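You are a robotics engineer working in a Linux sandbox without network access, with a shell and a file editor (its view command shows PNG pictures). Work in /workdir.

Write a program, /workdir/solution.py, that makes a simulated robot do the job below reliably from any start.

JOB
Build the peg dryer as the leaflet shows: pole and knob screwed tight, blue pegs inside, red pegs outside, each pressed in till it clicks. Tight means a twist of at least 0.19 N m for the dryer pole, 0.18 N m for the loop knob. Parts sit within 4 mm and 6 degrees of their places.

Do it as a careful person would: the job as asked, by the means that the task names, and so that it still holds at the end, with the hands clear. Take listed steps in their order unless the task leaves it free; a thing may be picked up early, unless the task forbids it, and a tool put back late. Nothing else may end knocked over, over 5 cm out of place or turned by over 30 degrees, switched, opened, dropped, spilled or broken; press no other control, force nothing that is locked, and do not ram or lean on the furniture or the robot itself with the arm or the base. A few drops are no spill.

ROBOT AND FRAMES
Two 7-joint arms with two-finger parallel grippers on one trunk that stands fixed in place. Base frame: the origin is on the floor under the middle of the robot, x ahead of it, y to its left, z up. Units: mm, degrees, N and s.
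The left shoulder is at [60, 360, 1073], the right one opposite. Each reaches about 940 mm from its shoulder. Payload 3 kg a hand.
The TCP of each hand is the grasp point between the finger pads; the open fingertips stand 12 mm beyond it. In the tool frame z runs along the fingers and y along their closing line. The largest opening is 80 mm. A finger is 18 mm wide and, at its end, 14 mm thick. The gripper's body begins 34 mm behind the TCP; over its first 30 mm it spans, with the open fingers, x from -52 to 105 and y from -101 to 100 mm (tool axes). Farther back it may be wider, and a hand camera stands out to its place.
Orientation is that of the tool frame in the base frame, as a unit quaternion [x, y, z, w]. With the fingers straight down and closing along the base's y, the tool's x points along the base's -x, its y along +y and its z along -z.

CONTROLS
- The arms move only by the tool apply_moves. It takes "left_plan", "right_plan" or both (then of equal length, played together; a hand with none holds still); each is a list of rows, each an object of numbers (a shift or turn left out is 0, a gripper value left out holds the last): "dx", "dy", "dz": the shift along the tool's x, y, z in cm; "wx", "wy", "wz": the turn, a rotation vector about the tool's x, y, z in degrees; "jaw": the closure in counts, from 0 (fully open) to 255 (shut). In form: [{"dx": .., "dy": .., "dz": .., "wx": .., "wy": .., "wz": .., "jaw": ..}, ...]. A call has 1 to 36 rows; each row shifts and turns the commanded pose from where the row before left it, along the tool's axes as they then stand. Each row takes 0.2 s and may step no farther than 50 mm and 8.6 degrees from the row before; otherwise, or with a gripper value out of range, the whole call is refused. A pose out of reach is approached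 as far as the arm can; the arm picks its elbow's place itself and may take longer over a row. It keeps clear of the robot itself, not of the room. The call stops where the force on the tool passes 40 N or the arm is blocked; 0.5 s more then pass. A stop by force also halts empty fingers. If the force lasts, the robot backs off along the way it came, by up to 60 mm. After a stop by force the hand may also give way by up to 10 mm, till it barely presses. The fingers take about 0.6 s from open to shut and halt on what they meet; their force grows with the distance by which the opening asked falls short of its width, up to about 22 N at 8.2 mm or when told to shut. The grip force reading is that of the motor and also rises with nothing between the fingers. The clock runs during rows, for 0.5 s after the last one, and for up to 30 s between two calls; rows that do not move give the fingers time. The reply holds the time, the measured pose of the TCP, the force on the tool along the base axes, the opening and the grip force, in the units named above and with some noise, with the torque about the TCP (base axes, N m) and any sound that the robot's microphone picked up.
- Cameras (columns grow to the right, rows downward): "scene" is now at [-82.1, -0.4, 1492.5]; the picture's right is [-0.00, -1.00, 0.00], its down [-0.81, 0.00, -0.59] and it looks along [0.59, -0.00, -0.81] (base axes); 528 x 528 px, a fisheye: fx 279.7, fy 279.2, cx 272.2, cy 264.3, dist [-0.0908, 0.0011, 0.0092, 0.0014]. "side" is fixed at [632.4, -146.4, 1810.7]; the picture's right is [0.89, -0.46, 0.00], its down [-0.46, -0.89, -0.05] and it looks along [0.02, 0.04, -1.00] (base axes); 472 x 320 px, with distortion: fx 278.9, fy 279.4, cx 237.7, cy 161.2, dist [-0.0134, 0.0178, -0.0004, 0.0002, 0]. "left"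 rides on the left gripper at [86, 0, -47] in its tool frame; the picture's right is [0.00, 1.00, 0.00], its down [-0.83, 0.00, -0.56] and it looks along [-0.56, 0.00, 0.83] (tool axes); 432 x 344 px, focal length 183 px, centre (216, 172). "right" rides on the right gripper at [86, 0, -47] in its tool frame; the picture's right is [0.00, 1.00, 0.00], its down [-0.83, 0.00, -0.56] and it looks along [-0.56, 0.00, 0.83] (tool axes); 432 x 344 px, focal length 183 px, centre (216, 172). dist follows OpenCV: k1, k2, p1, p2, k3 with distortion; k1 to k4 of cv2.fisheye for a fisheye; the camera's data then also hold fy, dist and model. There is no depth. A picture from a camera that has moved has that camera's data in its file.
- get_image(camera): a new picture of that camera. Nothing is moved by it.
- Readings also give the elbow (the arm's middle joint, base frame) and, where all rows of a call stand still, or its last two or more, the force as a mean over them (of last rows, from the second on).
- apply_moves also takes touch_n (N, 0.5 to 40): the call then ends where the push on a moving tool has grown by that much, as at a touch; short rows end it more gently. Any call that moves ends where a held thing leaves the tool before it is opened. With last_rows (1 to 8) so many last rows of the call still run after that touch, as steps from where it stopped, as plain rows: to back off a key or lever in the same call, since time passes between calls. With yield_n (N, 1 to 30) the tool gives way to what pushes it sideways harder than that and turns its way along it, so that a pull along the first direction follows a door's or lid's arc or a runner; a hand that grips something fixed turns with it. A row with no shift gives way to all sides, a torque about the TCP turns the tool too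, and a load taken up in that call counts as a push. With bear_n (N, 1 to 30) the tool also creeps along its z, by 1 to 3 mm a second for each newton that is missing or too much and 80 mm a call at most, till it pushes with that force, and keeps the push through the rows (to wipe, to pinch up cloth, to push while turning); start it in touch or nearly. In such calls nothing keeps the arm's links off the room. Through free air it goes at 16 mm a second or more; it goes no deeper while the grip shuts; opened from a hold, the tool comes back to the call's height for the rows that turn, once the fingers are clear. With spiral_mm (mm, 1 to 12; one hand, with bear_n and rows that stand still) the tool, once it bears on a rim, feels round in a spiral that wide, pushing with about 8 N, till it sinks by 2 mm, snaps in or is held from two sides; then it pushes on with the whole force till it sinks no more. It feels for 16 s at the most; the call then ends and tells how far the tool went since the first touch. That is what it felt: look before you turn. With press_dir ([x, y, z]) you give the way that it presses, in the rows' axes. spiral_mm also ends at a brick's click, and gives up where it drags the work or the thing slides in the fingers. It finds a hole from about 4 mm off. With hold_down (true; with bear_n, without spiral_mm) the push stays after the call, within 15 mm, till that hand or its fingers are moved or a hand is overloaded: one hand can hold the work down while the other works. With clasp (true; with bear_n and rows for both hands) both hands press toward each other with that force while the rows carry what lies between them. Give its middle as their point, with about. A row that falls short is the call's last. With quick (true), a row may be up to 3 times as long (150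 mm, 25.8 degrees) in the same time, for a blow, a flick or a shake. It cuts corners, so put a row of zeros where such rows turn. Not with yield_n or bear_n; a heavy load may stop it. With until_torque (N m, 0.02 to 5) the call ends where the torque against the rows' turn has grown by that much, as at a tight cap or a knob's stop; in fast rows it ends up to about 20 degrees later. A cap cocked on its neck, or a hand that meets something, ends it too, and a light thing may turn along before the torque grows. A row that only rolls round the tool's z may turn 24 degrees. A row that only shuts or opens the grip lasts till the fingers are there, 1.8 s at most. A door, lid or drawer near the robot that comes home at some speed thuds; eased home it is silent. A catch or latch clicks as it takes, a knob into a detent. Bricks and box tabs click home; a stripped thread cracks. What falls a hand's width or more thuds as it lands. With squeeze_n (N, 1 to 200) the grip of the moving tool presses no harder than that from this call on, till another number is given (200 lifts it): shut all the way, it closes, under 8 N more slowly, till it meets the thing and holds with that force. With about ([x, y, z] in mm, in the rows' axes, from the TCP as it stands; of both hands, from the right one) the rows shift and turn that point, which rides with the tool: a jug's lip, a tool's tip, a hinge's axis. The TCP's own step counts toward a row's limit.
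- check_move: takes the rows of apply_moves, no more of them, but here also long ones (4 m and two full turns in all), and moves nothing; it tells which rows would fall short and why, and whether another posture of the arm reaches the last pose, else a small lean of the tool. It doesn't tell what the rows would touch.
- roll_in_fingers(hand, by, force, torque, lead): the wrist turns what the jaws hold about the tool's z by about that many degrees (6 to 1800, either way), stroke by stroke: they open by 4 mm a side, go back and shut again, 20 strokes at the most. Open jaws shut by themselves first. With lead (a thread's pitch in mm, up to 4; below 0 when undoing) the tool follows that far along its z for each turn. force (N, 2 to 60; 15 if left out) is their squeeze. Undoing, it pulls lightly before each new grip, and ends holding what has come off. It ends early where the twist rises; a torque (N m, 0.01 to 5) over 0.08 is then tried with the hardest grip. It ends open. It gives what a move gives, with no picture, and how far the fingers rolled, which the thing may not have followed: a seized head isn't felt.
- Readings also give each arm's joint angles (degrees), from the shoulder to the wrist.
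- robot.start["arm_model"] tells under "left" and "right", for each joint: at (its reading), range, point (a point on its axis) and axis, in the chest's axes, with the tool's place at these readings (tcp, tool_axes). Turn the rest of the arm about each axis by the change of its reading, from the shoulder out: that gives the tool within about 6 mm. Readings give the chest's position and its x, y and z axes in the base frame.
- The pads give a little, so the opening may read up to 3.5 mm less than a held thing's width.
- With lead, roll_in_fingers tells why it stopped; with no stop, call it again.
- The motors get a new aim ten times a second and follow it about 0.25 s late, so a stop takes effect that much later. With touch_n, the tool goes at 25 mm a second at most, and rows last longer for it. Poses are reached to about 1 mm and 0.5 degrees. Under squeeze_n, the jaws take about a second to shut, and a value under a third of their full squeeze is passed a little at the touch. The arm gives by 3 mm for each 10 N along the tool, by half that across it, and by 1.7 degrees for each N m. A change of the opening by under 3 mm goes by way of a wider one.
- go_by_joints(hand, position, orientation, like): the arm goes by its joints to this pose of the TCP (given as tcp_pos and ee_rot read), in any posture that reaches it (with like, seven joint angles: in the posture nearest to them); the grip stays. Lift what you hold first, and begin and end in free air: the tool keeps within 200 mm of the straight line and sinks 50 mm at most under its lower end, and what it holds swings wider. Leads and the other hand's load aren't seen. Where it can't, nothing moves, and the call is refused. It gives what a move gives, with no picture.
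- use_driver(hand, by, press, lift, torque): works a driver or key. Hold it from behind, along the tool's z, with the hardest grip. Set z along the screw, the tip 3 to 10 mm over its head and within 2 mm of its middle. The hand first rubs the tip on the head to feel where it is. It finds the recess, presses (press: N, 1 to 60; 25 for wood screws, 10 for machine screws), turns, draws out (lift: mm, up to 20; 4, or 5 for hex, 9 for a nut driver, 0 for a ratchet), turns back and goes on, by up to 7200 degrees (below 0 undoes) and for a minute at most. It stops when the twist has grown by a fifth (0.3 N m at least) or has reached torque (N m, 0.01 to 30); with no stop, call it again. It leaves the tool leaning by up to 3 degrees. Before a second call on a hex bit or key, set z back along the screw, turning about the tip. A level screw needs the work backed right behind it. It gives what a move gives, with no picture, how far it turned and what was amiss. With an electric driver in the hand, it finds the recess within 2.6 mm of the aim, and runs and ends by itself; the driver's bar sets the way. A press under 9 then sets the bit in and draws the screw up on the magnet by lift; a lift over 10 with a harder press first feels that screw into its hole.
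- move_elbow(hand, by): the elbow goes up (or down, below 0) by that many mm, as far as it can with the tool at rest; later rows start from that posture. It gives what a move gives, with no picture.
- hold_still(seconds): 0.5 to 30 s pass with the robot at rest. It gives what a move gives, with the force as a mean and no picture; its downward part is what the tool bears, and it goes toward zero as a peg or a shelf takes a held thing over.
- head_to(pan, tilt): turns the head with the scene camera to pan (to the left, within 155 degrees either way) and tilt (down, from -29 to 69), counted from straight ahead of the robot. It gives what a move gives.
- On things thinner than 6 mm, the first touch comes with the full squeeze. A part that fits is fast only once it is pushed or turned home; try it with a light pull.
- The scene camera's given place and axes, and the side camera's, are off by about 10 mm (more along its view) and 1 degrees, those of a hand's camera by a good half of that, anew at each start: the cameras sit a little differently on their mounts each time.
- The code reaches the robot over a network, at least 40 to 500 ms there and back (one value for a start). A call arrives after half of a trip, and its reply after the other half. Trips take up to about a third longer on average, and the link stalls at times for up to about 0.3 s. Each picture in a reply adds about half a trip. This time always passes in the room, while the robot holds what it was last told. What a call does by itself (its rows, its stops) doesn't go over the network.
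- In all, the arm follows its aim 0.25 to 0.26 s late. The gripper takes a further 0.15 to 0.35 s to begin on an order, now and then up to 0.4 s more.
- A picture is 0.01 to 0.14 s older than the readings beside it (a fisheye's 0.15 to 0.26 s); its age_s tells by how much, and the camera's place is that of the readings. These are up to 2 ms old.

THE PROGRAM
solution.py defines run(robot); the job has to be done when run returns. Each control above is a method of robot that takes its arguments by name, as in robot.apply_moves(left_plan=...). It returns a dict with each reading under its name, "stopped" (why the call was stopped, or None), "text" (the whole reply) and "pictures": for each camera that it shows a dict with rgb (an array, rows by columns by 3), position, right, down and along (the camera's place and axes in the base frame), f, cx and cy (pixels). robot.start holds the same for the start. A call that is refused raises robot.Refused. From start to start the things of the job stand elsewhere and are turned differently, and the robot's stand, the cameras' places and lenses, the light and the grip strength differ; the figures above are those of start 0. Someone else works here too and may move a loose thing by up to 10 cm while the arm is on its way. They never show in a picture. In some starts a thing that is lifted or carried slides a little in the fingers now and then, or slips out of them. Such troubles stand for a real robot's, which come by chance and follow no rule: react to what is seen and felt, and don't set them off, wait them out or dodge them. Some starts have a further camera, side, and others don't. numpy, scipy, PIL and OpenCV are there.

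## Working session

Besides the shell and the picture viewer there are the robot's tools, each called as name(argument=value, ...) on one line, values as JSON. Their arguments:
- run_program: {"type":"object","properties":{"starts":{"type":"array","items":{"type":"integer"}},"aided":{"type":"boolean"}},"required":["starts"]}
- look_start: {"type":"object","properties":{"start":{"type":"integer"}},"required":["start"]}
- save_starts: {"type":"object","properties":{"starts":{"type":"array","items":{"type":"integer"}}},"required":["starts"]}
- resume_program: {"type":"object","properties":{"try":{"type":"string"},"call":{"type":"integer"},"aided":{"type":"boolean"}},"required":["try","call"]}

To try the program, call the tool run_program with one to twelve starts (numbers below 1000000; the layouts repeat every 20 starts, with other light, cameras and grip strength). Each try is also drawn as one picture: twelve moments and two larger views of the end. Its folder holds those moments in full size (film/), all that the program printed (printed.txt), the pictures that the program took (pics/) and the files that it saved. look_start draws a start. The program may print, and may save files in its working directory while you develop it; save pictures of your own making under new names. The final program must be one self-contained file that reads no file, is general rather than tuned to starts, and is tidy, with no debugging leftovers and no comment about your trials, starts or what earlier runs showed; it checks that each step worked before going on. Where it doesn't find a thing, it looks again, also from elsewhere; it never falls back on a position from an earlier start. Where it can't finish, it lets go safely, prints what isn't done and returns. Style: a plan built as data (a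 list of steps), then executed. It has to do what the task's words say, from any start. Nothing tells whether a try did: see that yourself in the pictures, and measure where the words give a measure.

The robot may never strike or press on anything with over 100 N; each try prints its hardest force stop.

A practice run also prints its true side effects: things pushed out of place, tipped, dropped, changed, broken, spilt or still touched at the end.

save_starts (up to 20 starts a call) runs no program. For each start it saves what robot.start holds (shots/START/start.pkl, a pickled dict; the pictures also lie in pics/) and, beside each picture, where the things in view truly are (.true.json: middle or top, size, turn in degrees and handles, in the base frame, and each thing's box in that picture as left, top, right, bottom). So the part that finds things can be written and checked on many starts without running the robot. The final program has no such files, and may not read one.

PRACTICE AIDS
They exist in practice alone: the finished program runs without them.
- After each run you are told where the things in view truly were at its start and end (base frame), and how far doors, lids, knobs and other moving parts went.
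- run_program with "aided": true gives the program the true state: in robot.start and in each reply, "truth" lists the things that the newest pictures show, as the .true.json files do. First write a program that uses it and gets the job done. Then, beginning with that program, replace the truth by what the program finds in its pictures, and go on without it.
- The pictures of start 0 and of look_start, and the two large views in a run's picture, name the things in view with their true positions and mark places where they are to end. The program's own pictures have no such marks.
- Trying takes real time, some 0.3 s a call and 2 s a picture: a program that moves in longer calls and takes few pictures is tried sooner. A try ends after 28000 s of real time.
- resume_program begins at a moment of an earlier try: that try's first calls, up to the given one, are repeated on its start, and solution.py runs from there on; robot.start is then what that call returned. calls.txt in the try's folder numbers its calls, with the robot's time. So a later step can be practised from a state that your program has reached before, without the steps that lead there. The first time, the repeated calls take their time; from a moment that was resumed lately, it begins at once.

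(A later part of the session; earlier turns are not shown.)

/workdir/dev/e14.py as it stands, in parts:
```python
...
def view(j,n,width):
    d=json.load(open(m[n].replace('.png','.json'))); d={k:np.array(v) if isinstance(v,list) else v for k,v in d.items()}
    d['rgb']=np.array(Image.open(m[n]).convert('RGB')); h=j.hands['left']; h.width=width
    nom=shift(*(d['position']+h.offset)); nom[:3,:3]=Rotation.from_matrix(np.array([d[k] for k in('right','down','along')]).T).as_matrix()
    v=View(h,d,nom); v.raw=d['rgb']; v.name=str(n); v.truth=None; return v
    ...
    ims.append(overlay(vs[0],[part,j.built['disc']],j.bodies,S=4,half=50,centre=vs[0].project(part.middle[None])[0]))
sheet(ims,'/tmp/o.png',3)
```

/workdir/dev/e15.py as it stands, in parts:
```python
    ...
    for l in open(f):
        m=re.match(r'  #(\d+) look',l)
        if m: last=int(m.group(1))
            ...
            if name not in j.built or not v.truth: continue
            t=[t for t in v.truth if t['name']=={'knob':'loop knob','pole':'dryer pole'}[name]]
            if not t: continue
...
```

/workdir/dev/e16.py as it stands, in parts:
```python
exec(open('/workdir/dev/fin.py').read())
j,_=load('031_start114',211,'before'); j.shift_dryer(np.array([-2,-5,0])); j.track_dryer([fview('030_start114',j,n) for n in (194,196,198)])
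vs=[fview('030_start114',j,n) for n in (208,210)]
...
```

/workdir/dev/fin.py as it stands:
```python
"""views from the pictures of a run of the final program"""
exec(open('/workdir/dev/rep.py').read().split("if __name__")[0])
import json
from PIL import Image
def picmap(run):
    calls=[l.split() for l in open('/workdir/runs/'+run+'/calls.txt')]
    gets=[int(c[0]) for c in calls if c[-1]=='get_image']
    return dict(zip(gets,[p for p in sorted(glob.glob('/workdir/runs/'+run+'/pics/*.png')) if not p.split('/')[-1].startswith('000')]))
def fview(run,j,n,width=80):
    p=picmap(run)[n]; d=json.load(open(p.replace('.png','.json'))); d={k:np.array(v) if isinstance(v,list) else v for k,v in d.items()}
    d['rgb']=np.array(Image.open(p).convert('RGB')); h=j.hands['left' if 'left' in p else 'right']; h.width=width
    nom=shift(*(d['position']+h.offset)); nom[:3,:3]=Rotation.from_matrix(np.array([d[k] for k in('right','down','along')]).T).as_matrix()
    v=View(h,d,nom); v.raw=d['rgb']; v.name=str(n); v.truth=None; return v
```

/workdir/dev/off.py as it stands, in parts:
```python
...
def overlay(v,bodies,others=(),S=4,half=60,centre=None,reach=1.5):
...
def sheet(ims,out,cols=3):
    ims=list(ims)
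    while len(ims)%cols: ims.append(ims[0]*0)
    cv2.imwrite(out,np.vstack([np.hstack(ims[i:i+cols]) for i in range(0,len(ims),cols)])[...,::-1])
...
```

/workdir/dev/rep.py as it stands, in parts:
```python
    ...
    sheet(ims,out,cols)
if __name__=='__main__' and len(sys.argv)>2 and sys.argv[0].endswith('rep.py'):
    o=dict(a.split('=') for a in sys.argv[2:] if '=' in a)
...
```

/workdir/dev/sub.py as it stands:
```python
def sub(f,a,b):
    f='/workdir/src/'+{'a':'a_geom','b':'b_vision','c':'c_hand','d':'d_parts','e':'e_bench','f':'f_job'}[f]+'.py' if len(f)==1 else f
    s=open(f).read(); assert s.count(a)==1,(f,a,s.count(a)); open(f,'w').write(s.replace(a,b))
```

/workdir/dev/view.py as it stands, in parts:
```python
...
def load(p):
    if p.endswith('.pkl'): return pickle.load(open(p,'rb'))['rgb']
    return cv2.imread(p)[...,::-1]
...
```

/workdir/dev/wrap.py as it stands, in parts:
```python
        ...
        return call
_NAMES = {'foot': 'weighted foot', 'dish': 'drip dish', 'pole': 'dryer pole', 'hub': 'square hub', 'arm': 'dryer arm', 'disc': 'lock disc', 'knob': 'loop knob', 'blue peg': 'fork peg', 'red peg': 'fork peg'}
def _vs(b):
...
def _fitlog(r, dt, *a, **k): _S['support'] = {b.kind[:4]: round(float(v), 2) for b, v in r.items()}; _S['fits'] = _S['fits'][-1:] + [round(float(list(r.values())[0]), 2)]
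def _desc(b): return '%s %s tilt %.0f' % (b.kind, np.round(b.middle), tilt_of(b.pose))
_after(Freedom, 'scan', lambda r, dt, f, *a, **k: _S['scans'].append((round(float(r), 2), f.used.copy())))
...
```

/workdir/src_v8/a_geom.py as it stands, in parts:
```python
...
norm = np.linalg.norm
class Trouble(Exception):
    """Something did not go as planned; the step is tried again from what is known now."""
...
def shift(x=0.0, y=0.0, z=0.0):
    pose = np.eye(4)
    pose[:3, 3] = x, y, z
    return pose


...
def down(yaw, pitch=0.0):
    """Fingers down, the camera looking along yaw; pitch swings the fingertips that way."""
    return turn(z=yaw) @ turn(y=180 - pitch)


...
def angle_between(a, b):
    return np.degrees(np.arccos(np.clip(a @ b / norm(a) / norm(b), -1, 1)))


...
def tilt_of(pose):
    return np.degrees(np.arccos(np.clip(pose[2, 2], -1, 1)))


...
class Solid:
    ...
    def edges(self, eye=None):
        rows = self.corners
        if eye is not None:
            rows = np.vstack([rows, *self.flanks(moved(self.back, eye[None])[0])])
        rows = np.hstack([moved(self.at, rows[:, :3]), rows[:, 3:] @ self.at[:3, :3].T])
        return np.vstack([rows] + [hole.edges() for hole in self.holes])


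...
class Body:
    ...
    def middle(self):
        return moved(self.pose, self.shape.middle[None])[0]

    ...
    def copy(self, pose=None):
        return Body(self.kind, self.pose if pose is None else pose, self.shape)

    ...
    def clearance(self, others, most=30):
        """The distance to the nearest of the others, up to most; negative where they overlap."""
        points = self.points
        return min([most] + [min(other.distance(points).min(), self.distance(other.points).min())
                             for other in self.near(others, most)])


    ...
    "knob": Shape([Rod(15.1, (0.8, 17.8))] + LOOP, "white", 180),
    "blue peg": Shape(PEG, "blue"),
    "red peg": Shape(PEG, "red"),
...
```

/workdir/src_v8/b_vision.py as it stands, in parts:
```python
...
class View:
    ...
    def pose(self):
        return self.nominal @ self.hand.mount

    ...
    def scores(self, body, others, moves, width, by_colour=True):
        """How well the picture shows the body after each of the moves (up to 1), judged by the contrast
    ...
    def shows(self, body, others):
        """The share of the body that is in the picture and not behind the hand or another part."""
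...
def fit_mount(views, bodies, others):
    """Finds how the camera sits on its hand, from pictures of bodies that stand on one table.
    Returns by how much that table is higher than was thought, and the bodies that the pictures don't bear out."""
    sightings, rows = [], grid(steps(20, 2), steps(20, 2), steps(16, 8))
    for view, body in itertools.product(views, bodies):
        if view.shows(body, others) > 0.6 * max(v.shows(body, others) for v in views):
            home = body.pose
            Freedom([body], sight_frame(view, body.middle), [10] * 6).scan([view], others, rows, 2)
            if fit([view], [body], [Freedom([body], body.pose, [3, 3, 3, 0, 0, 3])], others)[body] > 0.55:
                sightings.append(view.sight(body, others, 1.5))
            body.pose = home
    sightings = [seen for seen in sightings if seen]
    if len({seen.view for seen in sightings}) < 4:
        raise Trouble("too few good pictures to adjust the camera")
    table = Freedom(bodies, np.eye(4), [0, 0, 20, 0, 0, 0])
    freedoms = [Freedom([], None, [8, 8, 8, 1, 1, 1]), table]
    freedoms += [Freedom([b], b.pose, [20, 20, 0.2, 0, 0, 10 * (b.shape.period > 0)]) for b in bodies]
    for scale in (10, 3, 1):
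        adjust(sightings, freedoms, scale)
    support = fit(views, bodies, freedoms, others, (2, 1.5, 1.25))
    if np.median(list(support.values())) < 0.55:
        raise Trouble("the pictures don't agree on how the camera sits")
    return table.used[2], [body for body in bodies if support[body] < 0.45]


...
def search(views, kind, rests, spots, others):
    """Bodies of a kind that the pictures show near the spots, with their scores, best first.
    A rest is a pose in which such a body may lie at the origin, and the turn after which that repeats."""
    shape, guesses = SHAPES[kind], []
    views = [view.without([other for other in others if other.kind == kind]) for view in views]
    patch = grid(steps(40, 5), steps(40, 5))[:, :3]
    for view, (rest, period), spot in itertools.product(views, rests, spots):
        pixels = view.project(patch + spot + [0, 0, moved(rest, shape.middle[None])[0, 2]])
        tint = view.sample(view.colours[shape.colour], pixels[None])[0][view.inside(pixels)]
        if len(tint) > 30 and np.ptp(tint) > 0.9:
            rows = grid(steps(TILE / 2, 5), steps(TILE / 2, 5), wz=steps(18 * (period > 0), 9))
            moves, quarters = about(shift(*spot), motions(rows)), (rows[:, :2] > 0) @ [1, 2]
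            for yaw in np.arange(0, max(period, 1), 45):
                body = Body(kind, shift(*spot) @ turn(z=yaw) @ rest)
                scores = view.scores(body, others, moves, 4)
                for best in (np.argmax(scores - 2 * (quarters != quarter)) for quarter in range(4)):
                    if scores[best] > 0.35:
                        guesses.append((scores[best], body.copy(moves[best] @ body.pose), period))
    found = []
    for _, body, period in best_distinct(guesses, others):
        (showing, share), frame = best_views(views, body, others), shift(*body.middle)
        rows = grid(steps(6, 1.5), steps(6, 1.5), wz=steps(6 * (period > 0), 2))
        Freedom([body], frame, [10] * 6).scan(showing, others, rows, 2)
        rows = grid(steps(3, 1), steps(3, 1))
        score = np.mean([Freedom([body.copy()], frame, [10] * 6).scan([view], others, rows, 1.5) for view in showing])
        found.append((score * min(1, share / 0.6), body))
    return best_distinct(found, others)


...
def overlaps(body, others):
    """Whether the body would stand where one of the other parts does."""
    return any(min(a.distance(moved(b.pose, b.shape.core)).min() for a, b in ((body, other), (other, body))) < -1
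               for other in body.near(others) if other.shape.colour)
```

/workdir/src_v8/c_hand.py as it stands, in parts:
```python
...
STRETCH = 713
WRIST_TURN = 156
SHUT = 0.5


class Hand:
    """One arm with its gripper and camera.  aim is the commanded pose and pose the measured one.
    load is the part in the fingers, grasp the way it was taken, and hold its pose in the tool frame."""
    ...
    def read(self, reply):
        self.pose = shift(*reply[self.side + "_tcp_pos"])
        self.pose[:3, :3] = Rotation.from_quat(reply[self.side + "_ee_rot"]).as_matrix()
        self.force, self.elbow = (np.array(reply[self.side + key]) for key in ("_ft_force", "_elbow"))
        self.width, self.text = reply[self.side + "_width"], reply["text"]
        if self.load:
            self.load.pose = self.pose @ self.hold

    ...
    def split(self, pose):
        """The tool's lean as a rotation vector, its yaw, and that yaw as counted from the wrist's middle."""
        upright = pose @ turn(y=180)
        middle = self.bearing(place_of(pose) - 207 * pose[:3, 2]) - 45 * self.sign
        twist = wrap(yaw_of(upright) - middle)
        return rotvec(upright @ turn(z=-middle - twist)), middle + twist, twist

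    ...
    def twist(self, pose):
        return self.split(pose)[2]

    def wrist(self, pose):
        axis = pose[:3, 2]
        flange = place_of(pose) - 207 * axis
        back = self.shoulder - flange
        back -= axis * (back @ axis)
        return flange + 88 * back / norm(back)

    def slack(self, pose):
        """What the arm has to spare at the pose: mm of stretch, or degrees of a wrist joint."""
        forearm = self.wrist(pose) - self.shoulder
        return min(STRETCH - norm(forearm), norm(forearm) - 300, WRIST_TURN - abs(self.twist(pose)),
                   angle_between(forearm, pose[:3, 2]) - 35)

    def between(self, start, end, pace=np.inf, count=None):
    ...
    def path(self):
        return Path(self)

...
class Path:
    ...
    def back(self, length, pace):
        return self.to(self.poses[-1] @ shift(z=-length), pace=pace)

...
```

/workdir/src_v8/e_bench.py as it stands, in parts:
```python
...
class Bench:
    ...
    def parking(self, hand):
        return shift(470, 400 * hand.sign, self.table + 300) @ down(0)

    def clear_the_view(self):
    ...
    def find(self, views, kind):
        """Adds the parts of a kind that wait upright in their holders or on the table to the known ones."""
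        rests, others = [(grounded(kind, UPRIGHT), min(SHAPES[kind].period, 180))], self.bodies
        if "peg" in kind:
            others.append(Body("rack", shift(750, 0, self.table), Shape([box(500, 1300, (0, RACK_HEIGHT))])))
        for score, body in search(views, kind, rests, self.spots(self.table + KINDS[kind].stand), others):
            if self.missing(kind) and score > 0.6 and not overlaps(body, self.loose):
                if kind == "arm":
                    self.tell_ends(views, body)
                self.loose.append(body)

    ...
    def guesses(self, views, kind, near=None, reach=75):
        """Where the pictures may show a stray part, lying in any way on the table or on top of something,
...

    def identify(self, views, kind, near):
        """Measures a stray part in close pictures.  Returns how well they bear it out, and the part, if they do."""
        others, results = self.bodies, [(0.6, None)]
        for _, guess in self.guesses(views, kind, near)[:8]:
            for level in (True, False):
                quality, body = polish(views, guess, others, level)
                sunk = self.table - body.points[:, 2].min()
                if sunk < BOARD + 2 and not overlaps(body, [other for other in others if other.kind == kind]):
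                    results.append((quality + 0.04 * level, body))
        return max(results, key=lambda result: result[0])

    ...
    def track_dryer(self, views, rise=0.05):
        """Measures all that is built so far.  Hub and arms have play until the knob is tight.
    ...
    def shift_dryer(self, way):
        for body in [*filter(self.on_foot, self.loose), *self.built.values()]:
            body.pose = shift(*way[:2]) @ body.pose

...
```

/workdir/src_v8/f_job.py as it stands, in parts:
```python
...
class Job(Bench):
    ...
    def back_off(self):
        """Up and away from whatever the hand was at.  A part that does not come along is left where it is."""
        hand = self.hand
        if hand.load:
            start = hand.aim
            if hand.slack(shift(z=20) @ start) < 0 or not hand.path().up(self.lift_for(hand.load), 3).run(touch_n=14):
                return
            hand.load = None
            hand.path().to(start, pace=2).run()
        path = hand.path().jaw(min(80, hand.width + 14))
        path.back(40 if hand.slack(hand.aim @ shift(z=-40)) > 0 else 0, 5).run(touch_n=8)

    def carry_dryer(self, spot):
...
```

```bash
cd /workdir && cat > dev/e17.py <<'E'
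exec(open('/workdir/dev/fin.py').read())
j,_=load('031_start114',211,'before'); j.shift_dryer(np.array([-2,-5,0])); j.track_dryer([fview('030_start114',j,n) for n in (194,196,198)])
vs=[fview('030_start114',j,n) for n in (208,210)]
_bd=best_distinct; G=[]
def best_distinct(g,o):
    r=_bd(g,o); G.append((g,r)); return r
j.guesses(vs,'knob')
g,r=G[0]
print(np.histogram([x[0] for x in g],[.35,.5,.6,.7,.8,.9,.95,.99,1.01]))
for s,b,p in r[::4]:
    print('%.2f'%s,b.middle.round(),'tilt %.0f'%tilt_of(b.pose),'shows',[round(v.shows(b,j.bodies),2) for v in vs],'rescored',[round(float(v.scores(b,j.bodies,np.eye(4)[None],4)[0]),2) for v in vs],[len(v.edges(b,j.bodies)[0]) for v in vs])
ims=[overlay(v,[b for s,b,p in r[::2]],j.bodies,S=2,half=None) for v in vs]; sheet(ims,'/tmp/o.png',2)
E
python3 dev/e17.py; cat dev/drop.py | head -60
```

```text
(array([1904,  693,  450,  234,  140,   50,   27,   98]), array([0.35, 0.5 , 0.6 , 0.7 , 0.8 , 0.9 , 0.95, 0.99, 1.01]))
1.00 [ 655. -210.  770.] tilt 0 shows [np.float64(0.12), np.float64(0.0)] rescored [0.0, 0.0] [5, 0]
1.00 [ 665. -180.  770.] tilt 0 shows [np.float64(0.0), np.float64(0.0)] rescored [0.0, 0.0] [5, 0]
1.00 [ 665. -175.  770.] tilt 0 shows [np.float64(0.05), np.float64(0.0)] rescored [0.0, 0.0] [9, 0]
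1.00 [ 646. -207.  764.] tilt 90 shows [np.float64(0.17), np.float64(0.0)] rescored [1.0, 0.0] [14, 0]
1.00 [ 660. -198.  764.] tilt 90 shows [np.float64(0.07), np.float64(0.0)] rescored [1.0, 0.0] [19, 0]
1.00 [538.  30. 954.] tilt 90 shows [np.float64(0.46), np.float64(0.0)] rescored [0.73, 0.0] [48, 0]
1.00 [ 705. -174.  824.] tilt 90 shows [np.float64(0.02), np.float64(0.0)] rescored [1.0, 0.0] [16, 0]
1.00 [ 675. -170.  764.] tilt 90 shows [np.float64(0.1), np.float64(0.0)] rescored [1.0, 0.0] [15, 0]
1.00 [ 666. -178.  764.] tilt 90 shows [np.float64(0.05), np.float64(0.0)] rescored [1.0, 0.0] [12, 0]
1.00 [576.  13. 954.] tilt 90 shows [np.float64(0.85), np.float64(0.0)] rescored [0.35, 0.0] [80, 0]
1.00 [ 721. -180.  824.] tilt 90 shows [np.float64(0.1), np.float64(0.0)] rescored [1.0, 0.0] [14, 0]
1.00 [ 745. -205.  824.] tilt 90 shows [np.float64(0.02), np.float64(0.0)] rescored [0.0, 0.0] [8, 0]
1.00 [ 646. -204.  764.] tilt 90 shows [np.float64(0.1), np.float64(0.0)] rescored [0.58, 0.0] [23, 0]
1.00 [ 660. -198.  764.] tilt 90 shows [np.float64(0.12), np.float64(0.0)] rescored [1.0, 0.0] [17, 0]
1.00 [537.  30. 954.] tilt 90 shows [np.float64(0.46), np.float64(0.0)] rescored [0.74, 0.0] [52, 0]
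1.00 [ 705. -174.  824.] tilt 90 shows [np.float64(0.1), np.float64(0.0)] rescored [1.0, 0.0] [18, 0]
1.00 [ 675. -171.  764.] tilt 90 shows [np.float64(0.02), np.float64(0.0)] rescored [0.0, 0.0] [7, 0]
1.00 [ 665. -175.  764.] tilt 90 shows [np.float64(0.02), np.float64(0.0)] rescored [0.0, 0.0] [8, 0]
1.00 [ 665. -178.  764.] tilt 90 shows [np.float64(0.02), np.float64(0.0)] rescored [1.0, 0.0] [10, 0]
1.00 [533.  31. 954.] tilt 90 shows [np.float64(0.46), np.float64(0.0)] rescored [0.78, 0.0] [52, 0]
"""recoverability of dropped parts: drop.py kind count [seed] [v]"""
exec(open('/workdir/dev/dry.py').read())
word,count=sys.argv[1],int(sys.argv[2]); seed0=int(sys.argv[3]) if len(sys.argv)>3 else 0
steps_=[(i,s) for i,s in enumerate(PLAN) if s.action is Job.install and word in SEATS[s.details['name']].kind]
snap={}
def state(n):
    if n not in snap:
        j=DJob(n); snap[n]={}
        for i,s in enumerate(PLAN):
            if i>steps_[-1][0]: break
            snap[n][i]=(([b.copy() for b in j.loose],{k:b.copy() for k,b in j.built.items()},set(j.fast),j.spot,{k:h.aim for k,h in j.hands.items()},j.hand and j.hand.side))
            assert go(j,[(i,s)])
    return snap[n]
WEIGHTS={'peg':[.4,.55,.05],'arm':[0,.55,0,.17,.17,.11],'hub':[.8,.2],'knob':[.5,.4,.03,.04,.03],'pole':[.5,.5],'disc':[.2,.8]}
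res=[]
for seed in range(seed0,seed0+count):
    rng=np.random.default_rng(seed); n=[3,5,6][seed%3]
    VERB=False; i,step=steps_[rng.integers(len(steps_))]; lo,bu,fa,spot,aims,side=state(n)[i]
    j=DJob(n); j.loose=[b.copy() for b in lo]; j.built={k:b.copy() for k,b in bu.items()}; j.fast=set(fa); j.spot=spot; j.hand=j.hands[side]
    for k,h in j.hands.items(): h.aim=h.pose=aims[k]
    seat=SEATS[step.details['name']]; goal=j.seat_pose(seat); goal=moved(goal,SHAPES[seat.kind].middle[None])[0]
    part=min((p for p in j.loose if p.kind==seat.kind),key=lambda p:norm(p.middle-goal)); j.loose.remove(part)
    rests=KINDS[part.kind].rests; f=np.clip(rng.uniform(0,1.3),0,1); ri=rng.choice(len(rests),p=WEIGHTS.get(word,[1]))
    for tries in range(3000):
        xy=part.middle[:2]*(1-f)+goal[:2]*f+rng.normal(size=2)*(20+tries/10)
        b=part.copy(shift(*xy,j.table)@turn(z=rng.uniform(0,360))@grounded(part.kind,rests[ri].turned)@turn(z=rng.uniform(0,360)*(SHAPES[part.kind].period==0)))
        ok=False
        for lev in (0,17.3,20,62.3):
            c=b.copy(shift(z=lev)@b.pose)
            if c.clearance(j.bodies)>0 and (lev==0 or min(o.distance(np.r_[c.middle[:2],j.table+lev-2][None])[0] for o in j.bodies)<0): ok=True; break
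        if ok and xy[0]>585: break
    j.loose.append(c); VERB=len(sys.argv)>4; t=time.time(); desc='seed %d step %d rest %d at %s lev %d r %.0f yaw %.0f'%(seed,i,ri,np.round(c.middle[:2]),lev,norm(c.middle[:2]-spot),np.degrees(np.arctan2(*(c.pose[1::-1,2] if part.kind!='arm' else c.pose[1::-1,0]))))
    rest=[(k,s) for k,s in steps_ if k>=i and SEATS[s.details['name']].kind==part.kind]
    ok=True
    for ks in rest:
        if c in j.loose and ok: ok=go(j,[ks])
    dt=time.time()-t
    if VERB or not ok or j.carries or dt>15: print('OK  ' if ok else 'FAIL',desc,'moves',j.moves,'carries',j.carries,'cpu %.0f'%dt,flush=True)
    res.append(ok)
print(word,sum(res),'of',len(res))
```

View /tmp/o.png

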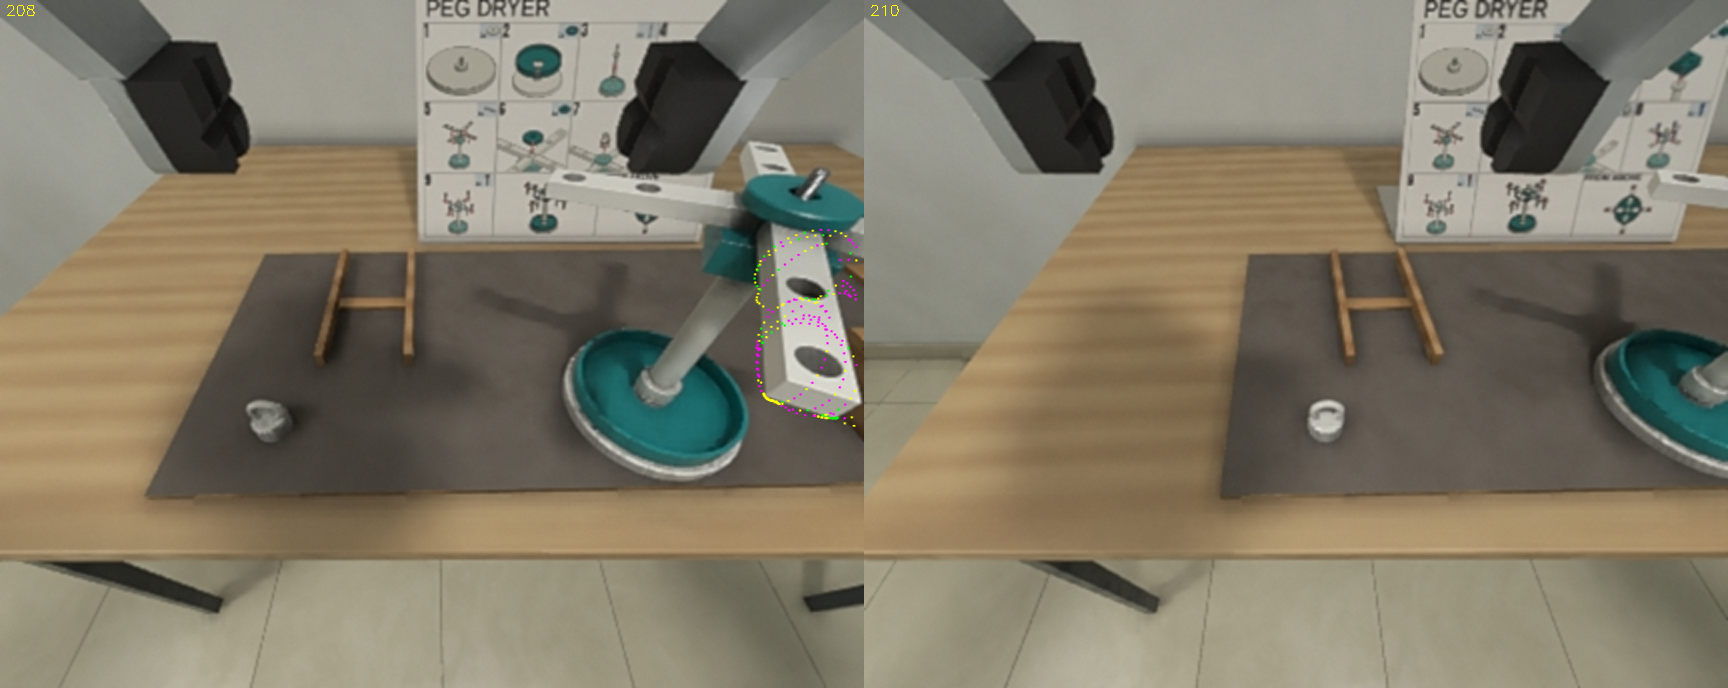

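```bash
cd /workdir && cat > dev/bench.py <<'E'
"""bench.py out : rank of the true stray among the guesses, for all recorded stray searches"""
exec(open('/workdir/dev/rep.py').read().split("if __name__")[0])
import re
NAMES={'foot':'weighted foot','dish':'drip dish','pole':'dryer pole','hub':'square hub','arm':'dryer arm','disc':'lock disc','knob':'loop knob','blue peg':'fork peg','red peg':'fork peg'}
cases=[]
for f in sorted(glob.glob('runs/02[1-9]_*/printed.txt')+glob.glob('runs/031_*/printed.txt')):
    run=f.split('/')[1]; L=open(f).read().split('\n'); step=0; ns=[]
    for i,l in enumerate(L):
        if l.startswith('== STEP'): step=int(l.split()[2])
        m=re.match(r'  #(\d+) look',l)
        if m: ns.append(int(m.group(1))); continue
        m=re.match(r'    search (.*?) [\d.]+s',l)
        if m and step>=3 and ns: cases.append((run,m.group(1),ns,L[i+1].startswith(('    polish','    identify'))))
        if l.startswith('    '): ns=[]
part,parts=int(sys.argv[1]),int(sys.argv[2])
for run,kind,ns,close in cases[part::parts]:
    try: j,v=load(run,ns[-1]); vs=[load(run,n,job=j)[1] for n in ns]
    except Exception as e: continue
    true=[np.array(t['centre']) for v in vs for t in v.truth or [] if t['name']==NAMES[kind] and all(norm(b.middle-t['centre'])>14 for b in j.bodies if NAMES.get(b.kind)==NAMES[kind])]
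    if not true: continue
    true=true[-1]; t=time.time()
    g=j.guesses(vs,kind,true if close else None); pts=[]
    if close: rank=next((i for i,(s,b) in enumerate(g) if norm(b.middle-true)<15),None); sc=g[rank][0] if rank is not None else 0
    else:
        for s,b in g:
            if all(norm(b.middle-p)>45 for _,p in pts): pts.append((s,b.middle))
        rank=next((i for i,(s,p) in enumerate(pts) if norm(p-true)<45),None); sc=pts[rank][0] if rank is not None else 0
    print(run,ns[0],kind.replace(' ','_'),'close' if close else 'wide',true.astype(int).tolist(),'rank',rank,'%.2f'%sc,'%.0fs'%(time.time()-t),flush=True)
E
export OMP_NUM_THREADS=1 OPENBLAS_NUM_THREADS=1
(python3 dev/bench.py 0 2 > /tmp/b0.txt 2>&1 & python3 dev/bench.py 1 2 > /tmp/b1.txt 2>&1; wait); cat /tmp/b0.txt /tmp/b1.txt | sort > dev/bench_before.txt; cat dev/bench_before.txt
```

```text
Still running in the background as job /tmp/bash_jobs.1000/c588cfd4a7bf (pid 4961).
```

```bash
cat /tmp/b0.txt /tmp/b1.txt | sort; ps aux | grep bench.py | head -3
```

```text
021_start8 157 arm wide [804, 265, 766] rank 0 0.91 68s
021_start8 161 arm close [804, 265, 766] rank 0 0.98 20s
021_start8 183 arm wide [711, 168, 763] rank 0 0.99 64s
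021_start8 187 arm close [711, 168, 763] rank 0 0.68 16s
021_start8 226 arm close [693, 464, 751] rank 0 0.80 8s
021_start8 247 arm wide [699, 428, 751] rank 1 0.88 71s
021_start8 251 arm close [699, 428, 751] rank 0 0.78 10s
021_start8 280 arm wide [711, 168, 763] rank 0 0.98 68s
021_start8 284 arm close [711, 168, 763] rank 0 0.96 12s
021_start8 64 dish wide [818, -238, 758] rank 0 1.00 0s
021_start8 68 dish close [818, -238, 758] rank 0 0.99 0s
021_start9 127 hub wide [627, 143, 760] rank 0 1.00 7s
021_start9 131 hub close [627, 143, 760] rank 0 1.00 6s
021_start9 178 arm wide [611, 59, 754] rank 0 0.93 64s
021_start9 182 arm close [611, 59, 754] rank None 0.00 2s
021_start9 206 arm close [811, 263, 766] rank 0 0.97 17s
021_start9 228 arm wide [792, 167, 760] rank 0 1.00 69s
021_start9 232 arm close [792, 167, 760] rank 0 0.88 18s
021_start9 312 arm close [700, 465, 801] rank 2 0.54 9s
022_start10 171 arm close [762, 256, 766] rank 0 0.97 14s
022_start10 203 disc wide [584, 176, 753] rank 0 1.00 5s
022_start10 207 disc close [584, 176, 753] rank 0 1.00 4s
022_start10 240 knob wide [577, 166, 770] rank 0 0.98 50s
022_start10 244 knob close [577, 166, 770] rank 0 0.93 7s
022_start10 378 blue_peg wide [622, -187, 782] rank 0 0.96 3s
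022_start10 382 blue_peg close [622, -187, 782] rank 0 0.83 5s
022_start10 415 red_peg wide [751, -106, 782] rank 0 0.99 2s
022_start10 419 red_peg close [751, -106, 782] rank 0 0.88 2s
022_start10 489 red_peg wide [668, -279, 844] rank 0 1.00 3s
022_start10 493 red_peg close [668, -279, 844] rank 0 0.97 5s
022_start11 112 hub wide [666, 94, 760] rank 0 1.00 7s
022_start11 116 hub close [666, 94, 760] rank 0 0.95 7s
022_start11 176 arm close [775, 258, 766] rank 0 0.98 17s
022_start11 208 disc wide [661, -30, 950] rank 0 0.99 5s
022_start11 212 disc close [661, -30, 950] rank 0 0.88 7s
022_start11 236 knob wide [542, 244, 755] rank 0 0.91 49s
022_start11 240 knob close [542, 244, 755] rank 0 0.55 8s
022_start11 258 knob close [712, 463, 761] rank 0 0.56 8s
022_start11 446 red_peg wide [664, -325, 844] rank 0 1.00 3s
022_start11 450 red_peg close [664, -325, 844] rank 0 0.97 4s
023_start12 102 pole wide [795, -255, 766] rank 0 0.90 14s
023_start12 106 pole close [795, -255, 766] rank 0 0.84 2s
023_start12 123 pole close [664, -543, 838] rank 0 0.48 2s
023_start12 65 dish wide [814, -255, 758] rank 0 1.00 1s
023_start12 69 dish close [814, -255, 758] rank 0 0.99 0s
023_start13 119 pole wide [797, -348, 847] rank 0 0.90 14s
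023_start13 123 pole close [797, -348, 847] rank 0 0.54 2s
023_start13 49 foot wide [709, -27, 767] rank 0 1.00 1s
023_start13 53 foot close [709, -27, 767] rank 0 0.99 0s
023_start13 81 dish wide [783, -167, 758] rank 0 0.99 1s
023_start13 85 dish close [783, -167, 758] rank 0 0.99 0s
023_start14 118 pole wide [676, -547, 838] rank 1 0.68 15s
023_start14 122 pole close [676, -547, 838] rank 0 0.44 2s
023_start14 74 pole wide [798, -242, 766] rank 0 0.88 15s
023_start14 78 pole close [798, -242, 766] rank 0 0.82 4s
023_start14 95 pole close [676, -545, 838] rank 0 0.47 2s
023_start15 100 pole close [799, -339, 847] rank 0 0.56 2s
023_start15 48 foot wide [725, -29, 767] rank 0 0.99 1s
023_start15 52 foot close [725, -29, 767] rank 0 0.99 0s
023_start15 96 pole wide [799, -339, 847] rank 0 0.92 14s
024_start16 138 arm wide [740, -57, 760] rank 0 0.86 49s
024_start16 142 arm close [740, -57, 760] rank 0 0.91 9s
024_start16 177 arm close [717, 243, 766] rank 0 0.97 14s
024_start16 200 arm wide [722, 119, 763] rank 0 0.98 57s
024_start16 204 arm close [722, 119, 763] rank 0 0.96 12s
024_start16 223 arm close [706, 445, 801] rank 1 0.60 8s
024_start16 241 arm close [768, 242, 766] rank 0 0.98 15s
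024_start17 137 arm wide [726, 58, 756] rank 0 0.98 59s
024_start17 141 arm close [726, 58, 756] rank 0 0.93 10s
024_start17 178 arm close [691, 459, 751] rank 0 0.77 9s
024_start17 205 arm close [824, 249, 766] rank 0 0.96 16s
024_start17 228 arm wide [826, 252, 766] rank 0 0.97 68s
024_start17 232 arm close [826, 252, 766] rank 0 0.97 19s
024_start18 149 hub wide [654, 53, 779] rank 0 0.56 7s
024_start18 153 hub close [654, 53, 779] rank 0 0.46 6s
024_start18 171 hub close [704, 464, 751] rank 0 0.47 5s
024_start18 214 arm wide [701, 183, 760] rank 0 0.96 64s
024_start18 218 arm close [701, 183, 760] rank 0 0.94 16s
024_start18 257 arm close [710, 260, 766] rank 0 0.97 15s
024_start18 280 arm wide [205, -343, 11] rank None 0.00 64s
024_start18 284 arm close [205, -343, 11] rank None 0.00 0s
024_start18 286 arm close [205, -343, 11] rank None 0.00 0s
024_start18 299 arm wide [205, -343, 11] rank None 0.00 63s
024_start18 303 arm close [205, -343, 11] rank None 0.00 0s
024_start18 305 arm close [205, -343, 11] rank None 0.00 0s
024_start18 313 arm wide [205, -343, 11] rank None 0.00 71s
024_start18 317 arm wide [205, -343, 11] rank None 0.00 64s
024_start18 321 arm close [205, -343, 11] rank None 0.00 0s
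024_start18 342 arm wide [205, -343, 11] rank None 0.00 71s
024_start18 346 arm close [205, -343, 11] rank None 0.00 0s
024_start18 348 arm close [205, -343, 11] rank None 0.00 0s
024_start18 361 arm wide [205, -343, 11] rank None 0.00 72s
024_start18 365 arm close [205, -343, 11] rank None 0.00 0s
024_start18 367 arm close [205, -343, 11] rank None 0.00 0s
024_start18 373 arm close [205, -343, 11] rank None 0.00 0s
024_start18 381 arm wide [205, -343, 11] rank None 0.00 82s
024_start18 385 arm wide [205, -343, 11] rank None 0.00 77s
024_start18 389 arm close [205, -343, 11] rank None 0.00 0s
024_start18 406 arm wide [205, -343, 11] rank None 0.00 81s
024_start18 410 arm close [205, -343, 11] rank None 0.00 0s
024_start18 412 arm wide [205, -343, 11] rank None 0.00 79s
024_start18 416 arm wide [205, -343, 11] rank None 0.00 81s
024_start18 420 arm close [205, -343, 11] rank None 0.00 0s
024_start18 440 arm wide [205, -343, 11] rank None 0.00 73s
024_start18 444 arm close [205, -343, 11] rank None 0.00 0s
024_start18 446 arm close [205, -343, 11] rank None 0.00 0s
024_start18 450 arm close [205, -343, 11] rank None 0.00 0s
024_start18 60 dish wide [756, -301, 758] rank 0 1.00 0s
024_start18 64 dish close [756, -301, 758] rank 0 0.99 0s
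024_start19 138 arm wide [723, 76, 756] rank 0 0.97 64s
024_start19 142 arm close [723, 76, 756] rank 0 0.95 11s
024_start19 172 arm wide [813, 244, 766] rank 0 0.97 74s
024_start19 176 arm close [813, 244, 766] rank 0 0.98 26s
024_start19 204 arm close [762, 244, 766] rank 0 0.96 17s
024_start19 232 arm close [763, 244, 766] rank 0 0.97 18s
024_start19 259 arm close [765, 245, 766] rank 0 0.96 18s
025_start21 189 arm close [764, 257, 766] rank 0 0.98 15s
025_start21 59 dish wide [760, -261, 758] rank 0 0.99 1s
025_start22 382 red_peg close [605, -358, 790] rank 0 0.99 3s
025_start24 136 arm wide [718, 261, 766] rank 0 0.96 61s
025_start24 191 arm close [717, 261, 766] rank 0 0.97 18s
025_start26 166 arm close [717, 261, 766] rank 0 0.98 18s
agent     5190  0.0  0.0   4324  2628 ?        S    18:17   0:00 grep bench.py
```

```bash
cd /workdir && python3 - <<'E'
exec(open('/workdir/dev/sub.py').read())
sub('b','''                        guesses.append((scores[best], body.copy(moves[best] @ body.pose), period))
''','''                        guess = body.copy(moves[best] @ body.pose)
                        guesses.append((scores[best] * min(1, view.shows(guess, others) / 0.6), guess, period))
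''')
sub('b','''    if np.median(list(support.values())) < 0.55:
        raise Trouble("the pictures don't agree on how the camera sits")
    return table.used[2], [body for body in bodies if support[body] < 0.45]
''','''    usual = np.median(list(support.values()))
    if usual < 0.55:
        raise Trouble("the pictures don't agree on how the camera sits")
    return table.used[2], [body for body in bodies if support[body] < 0.7 * usual]
''')
sub('c','''SHUT = 0.5
''','''SHUT = 0.5

# Where the left hand waits while the right one works; mirrored for the right.
PARKING = np.array([470, 400])
''')
sub('c','''        """What the arm has to spare at the pose: mm of stretch, or degrees of a wrist joint."""
        forearm = self.wrist(pose) - self.shoulder
        return min(STRETCH - norm(forearm), norm(forearm) - 300, WRIST_TURN - abs(self.twist(pose)),
                   angle_between(forearm, pose[:3, 2]) - 35)
''','''        """What the arm has to spare at the pose: mm of stretch or towards the parked hand, or degrees of a joint."""
        forearm = self.wrist(pose) - self.shoulder
        apart = min(norm(pose[:2, 3] - back * pose[:2, 2] - PARKING * [1, -self.sign]) for back in (0, 207))
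        return min(STRETCH - norm(forearm), norm(forearm) - 300, apart - 230, WRIST_TURN - abs(self.twist(pose)),
                   angle_between(forearm, pose[:3, 2]) - 35)
''')
sub('e','''        return shift(470, 400 * hand.sign, self.table + 300) @ down(0)
''','''        return shift(*PARKING * [1, hand.sign], self.table + 300) @ down(0)
''')
sub('e','''        """Adds the parts of a kind that wait upright in their holders or on the table to the known ones."""''',
'''        """Adds the parts of a kind that wait upright and apart, in holders or on the table, to the known ones."""''')
sub('e','''score > 0.6 and not overlaps(body, self.loose):
                if kind''','''score > 0.6 and body.clearance(self.loose) > 6:
                if kind''')
sub('f','''        path.back(40 if hand.slack(hand.aim @ shift(z=-40)) > 0 else 0, 5).run(touch_n=8)
''','''        with contextlib.suppress(Trouble):
            path.back(40 if hand.slack(hand.aim @ shift(z=-40)) > 0 else 0, 5).run(touch_n=8)
''')
E
sleep 240; cat /tmp/bash_jobs.1000/c588cfd4a7bf/rc; grep -v '024_start18' dev/bench_before.txt | tail -32
```

```text
cat: /tmp/bash_jobs.1000/c588cfd4a7bf/rc: No such file or directory
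grep: dev/bench_before.txt: No such file or directory
```

```bash
cd /workdir && wc -l dev/bench_before.txt && grep -v ' rank 0 ' dev/bench_before.txt | grep -v '\[205, -343' | head -40
export OMP_NUM_THREADS=1 OPENBLAS_NUM_THREADS=1
python3 dev/e16.py
sed -i 's/    if not true: continue/    if not true or true[-1][2]<700: continue/' dev/bench.py
(python3 dev/bench.py 0 2 > /tmp/b0.txt 2>&1 & python3 dev/bench.py 1 2 > /tmp/b1.txt 2>&1; wait); cat /tmp/b0.txt /tmp/b1.txt | sort > dev/bench_after.txt
```

```text
267 dev/bench_before.txt
021_start8 247 arm wide [699, 428, 751] rank 1 0.88 71s
021_start9 182 arm close [611, 59, 754] rank None 0.00 2s
021_start9 312 arm close [700, 465, 801] rank 2 0.54 9s
023_start14 118 pole wide [676, -547, 838] rank 1 0.68 15s
024_start16 223 arm close [706, 445, 801] rank 1 0.60 8s
026_start29 184 arm wide [847, 322, 766] rank None 0.00 79s
026_start29 188 arm close [847, 322, 766] rank None 0.00 5s
026_start29 196 arm close [847, 322, 766] rank 3 0.59 4s
026_start29 204 arm close [847, 322, 766] rank 15 0.64 4s
026_start29 210 arm wide [847, 322, 766] rank 1 0.54 73s
026_start29 214 arm close [847, 322, 766] rank None 0.00 0s
026_start30 191 arm close [767, 286, 763] rank 2 0.58 17s
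026_start31 220 disc wide [658, 59, 776] rank 1 0.88 4s
026_start31 254 disc wide [658, 59, 776] rank 1 0.81 5s
026_start31 322 disc wide [658, 59, 776] rank 1 0.88 4s
026_start31 338 disc wide [658, 59, 776] rank 1 0.75 5s
026_start31 342 disc wide [658, 59, 776] rank 1 0.80 5s
026_start31 371 disc close [658, 59, 776] rank 2 0.75 4s
026_start31 385 disc close [658, 59, 776] rank 2 0.80 4s
026_start31 403 disc wide [658, 59, 776] rank 1 0.87 5s
026_start31 423 disc wide [658, 59, 776] rank 1 0.82 5s
026_start31 489 disc wide [658, 59, 776] rank 1 0.87 4s
026_start31 572 disc wide [658, 59, 776] rank 1 0.89 5s
026_start31 588 disc wide [658, 59, 776] rank 1 0.74 5s
026_start31 592 disc wide [658, 59, 776] rank 1 0.85 5s
026_start31 660 disc wide [658, 59, 776] rank 1 0.83 5s
026_start31 683 disc wide [658, 59, 776] rank 1 0.76 4s
026_start31 722 disc close [658, 59, 776] rank 2 0.76 3s
026_start31 736 disc close [658, 59, 776] rank 1 0.76 4s
026_start31 752 disc wide [658, 59, 776] rank 2 0.83 5s
026_start31 770 disc wide [658, 59, 776] rank 2 0.73 4s
026_start31 774 disc wide [658, 59, 776] rank 1 0.81 4s
026_start31 880 disc close [658, 59, 776] rank None 0.00 0s
026_start31 899 disc close [658, 59, 776] rank None 0.00 0s
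026_start31 915 disc close [658, 59, 776] rank None 0.00 0s
027_start31 215 disc wide [658, 59, 776] rank 1 0.88 5s
031_start114 201 knob close [631, 314, 770] rank 5 0.58 3s
3596 kept 80 last 0.73 real [(1.0, 0), (1.0, 0), (1.0, 0), (0.99, 0), (0.95, 0), (0.94, 0)]
80 kept 66 last 0.22 real [(0.94, 0), (0.93, 0), (0.92, 0), (0.91, 0), (0.88, 0), (0.85, 0)]
['0.94 [630. 315. 770.]', '0.91 [630. 316. 770.]', '0.85 [630. 316. 770.]', '0.81 [630. 316. 770.]', '0.78 [548.  34. 954.]', '0.78 [550.  36. 954.]', '0.78 [622. 314. 764.]', '0.75 [643.  29. 954.]'] 51.11052322387695
Still running in the background as job /tmp/bash_jobs.1000/cca253d0917c (pid 5535).
```

```bash
cd /workdir; ls; ls /tmp/bash_jobs.1000/cca253d0917c; cat /tmp/bash_jobs.1000/cca253d0917c/rc; wc -l /tmp/b0.txt /tmp/b1.txt dev/bench_before.txt dev/bench_after.txt; nproc
```

```text
dev
pics
runs
shots
solution.py
src
src_v1
src_v2
src_v3
src_v4
src_v5
src_v6
src_v7
src_v8
start0
pid
stderr
stdout
waiter
   62 /tmp/b0.txt
   49 /tmp/b1.txt
  267 dev/bench_before.txt
  378 total
2cat: /tmp/bash_jobs.1000/cca253d0917c/rc: No such file or directory
wc: dev/bench_after.txt: No such file or directory
```

```bash
cd /workdir; cat dev/bench.py; cat dev/build.py; ps aux | grep python | head
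```

```text
"""bench.py out : rank of the true stray among the guesses, for all recorded stray searches"""
exec(open('/workdir/dev/rep.py').read().split("if __name__")[0])
import re
NAMES={'foot':'weighted foot','dish':'drip dish','pole':'dryer pole','hub':'square hub','arm':'dryer arm','disc':'lock disc','knob':'loop knob','blue peg':'fork peg','red peg':'fork peg'}
cases=[]
for f in sorted(glob.glob('runs/02[1-9]_*/printed.txt')+glob.glob('runs/031_*/printed.txt')):
    run=f.split('/')[1]; L=open(f).read().split('\n'); step=0; ns=[]
    for i,l in enumerate(L):
        if l.startswith('== STEP'): step=int(l.split()[2])
        m=re.match(r'  #(\d+) look',l)
        if m: ns.append(int(m.group(1))); continue
        m=re.match(r'    search (.*?) [\d.]+s',l)
        if m and step>=3 and ns: cases.append((run,m.group(1),ns,L[i+1].startswith(('    polish','    identify'))))
        if l.startswith('    '): ns=[]
part,parts=int(sys.argv[1]),int(sys.argv[2])
for run,kind,ns,close in cases[part::parts]:
    try: j,v=load(run,ns[-1]); vs=[load(run,n,job=j)[1] for n in ns]
    except Exception as e: continue
    true=[np.array(t['centre']) for v in vs for t in v.truth or [] if t['name']==NAMES[kind] and all(norm(b.middle-t['centre'])>14 for b in j.bodies if NAMES.get(b.kind)==NAMES[kind])]
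    if not true or true[-1][2]<700: continue
    true=true[-1]; t=time.time()
    g=j.guesses(vs,kind,true if close else None); pts=[]
    if close: rank=next((i for i,(s,b) in enumerate(g) if norm(b.middle-true)<15),None); sc=g[rank][0] if rank is not None else 0
    else:
        for s,b in g:
            if all(norm(b.middle-p)>45 for _,p in pts): pts.append((s,b.middle))
        rank=next((i for i,(s,p) in enumerate(pts) if norm(p-true)<45),None); sc=pts[rank][0] if rank is not None else 0
    print(run,ns[0],kind.replace(' ','_'),'close' if close else 'wide',true.astype(int).tolist(),'rank',rank,'%.2f'%sc,'%.0fs'%(time.time()-t),flush=True)
"""build.py final | dev [stop=N] [resume=runs/NNN_startK:step] [extra=file]"""
import sys,glob,pickle,zlib,base64
src='\n\n\n'.join(open(f).read().strip('\n') for f in sorted(glob.glob('/workdir/src/[a-y]_*.py')))+'\n'
o=dict(a.split('=') for a in sys.argv[2:])
if sys.argv[1]=='dev':
    res=''
    if 'resume' in o:
        run,step=o['resume'].split(':'); d=pickle.load(open('%s/s%02d.pkl'%(run,int(step)),'rb'))
        st=pickle.load(open('/workdir/shots/0/start.pkl','rb')); st['pictures']={k:{'position':v['position']} for k,v in st['pictures'].items()}; d['start']=st
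        res=base64.b64encode(zlib.compress(pickle.dumps(d))).decode(); print('resume at call',d['n'])
    src+='\n_STOP=%s\n_RESUME=%r\n'%(o.get('stop','None'),res)+open('/workdir/dev/wrap.py').read()
    if 'extra' in o: src+=open(o['extra']).read()
open('/workdir/solution.py','w').write(src); compile(src,'s','exec'); print(len(src.split('\n')),'lines')
agent     5789  0.0  0.0   4320  2672 ?        S    18:52   0:00 grep python
```

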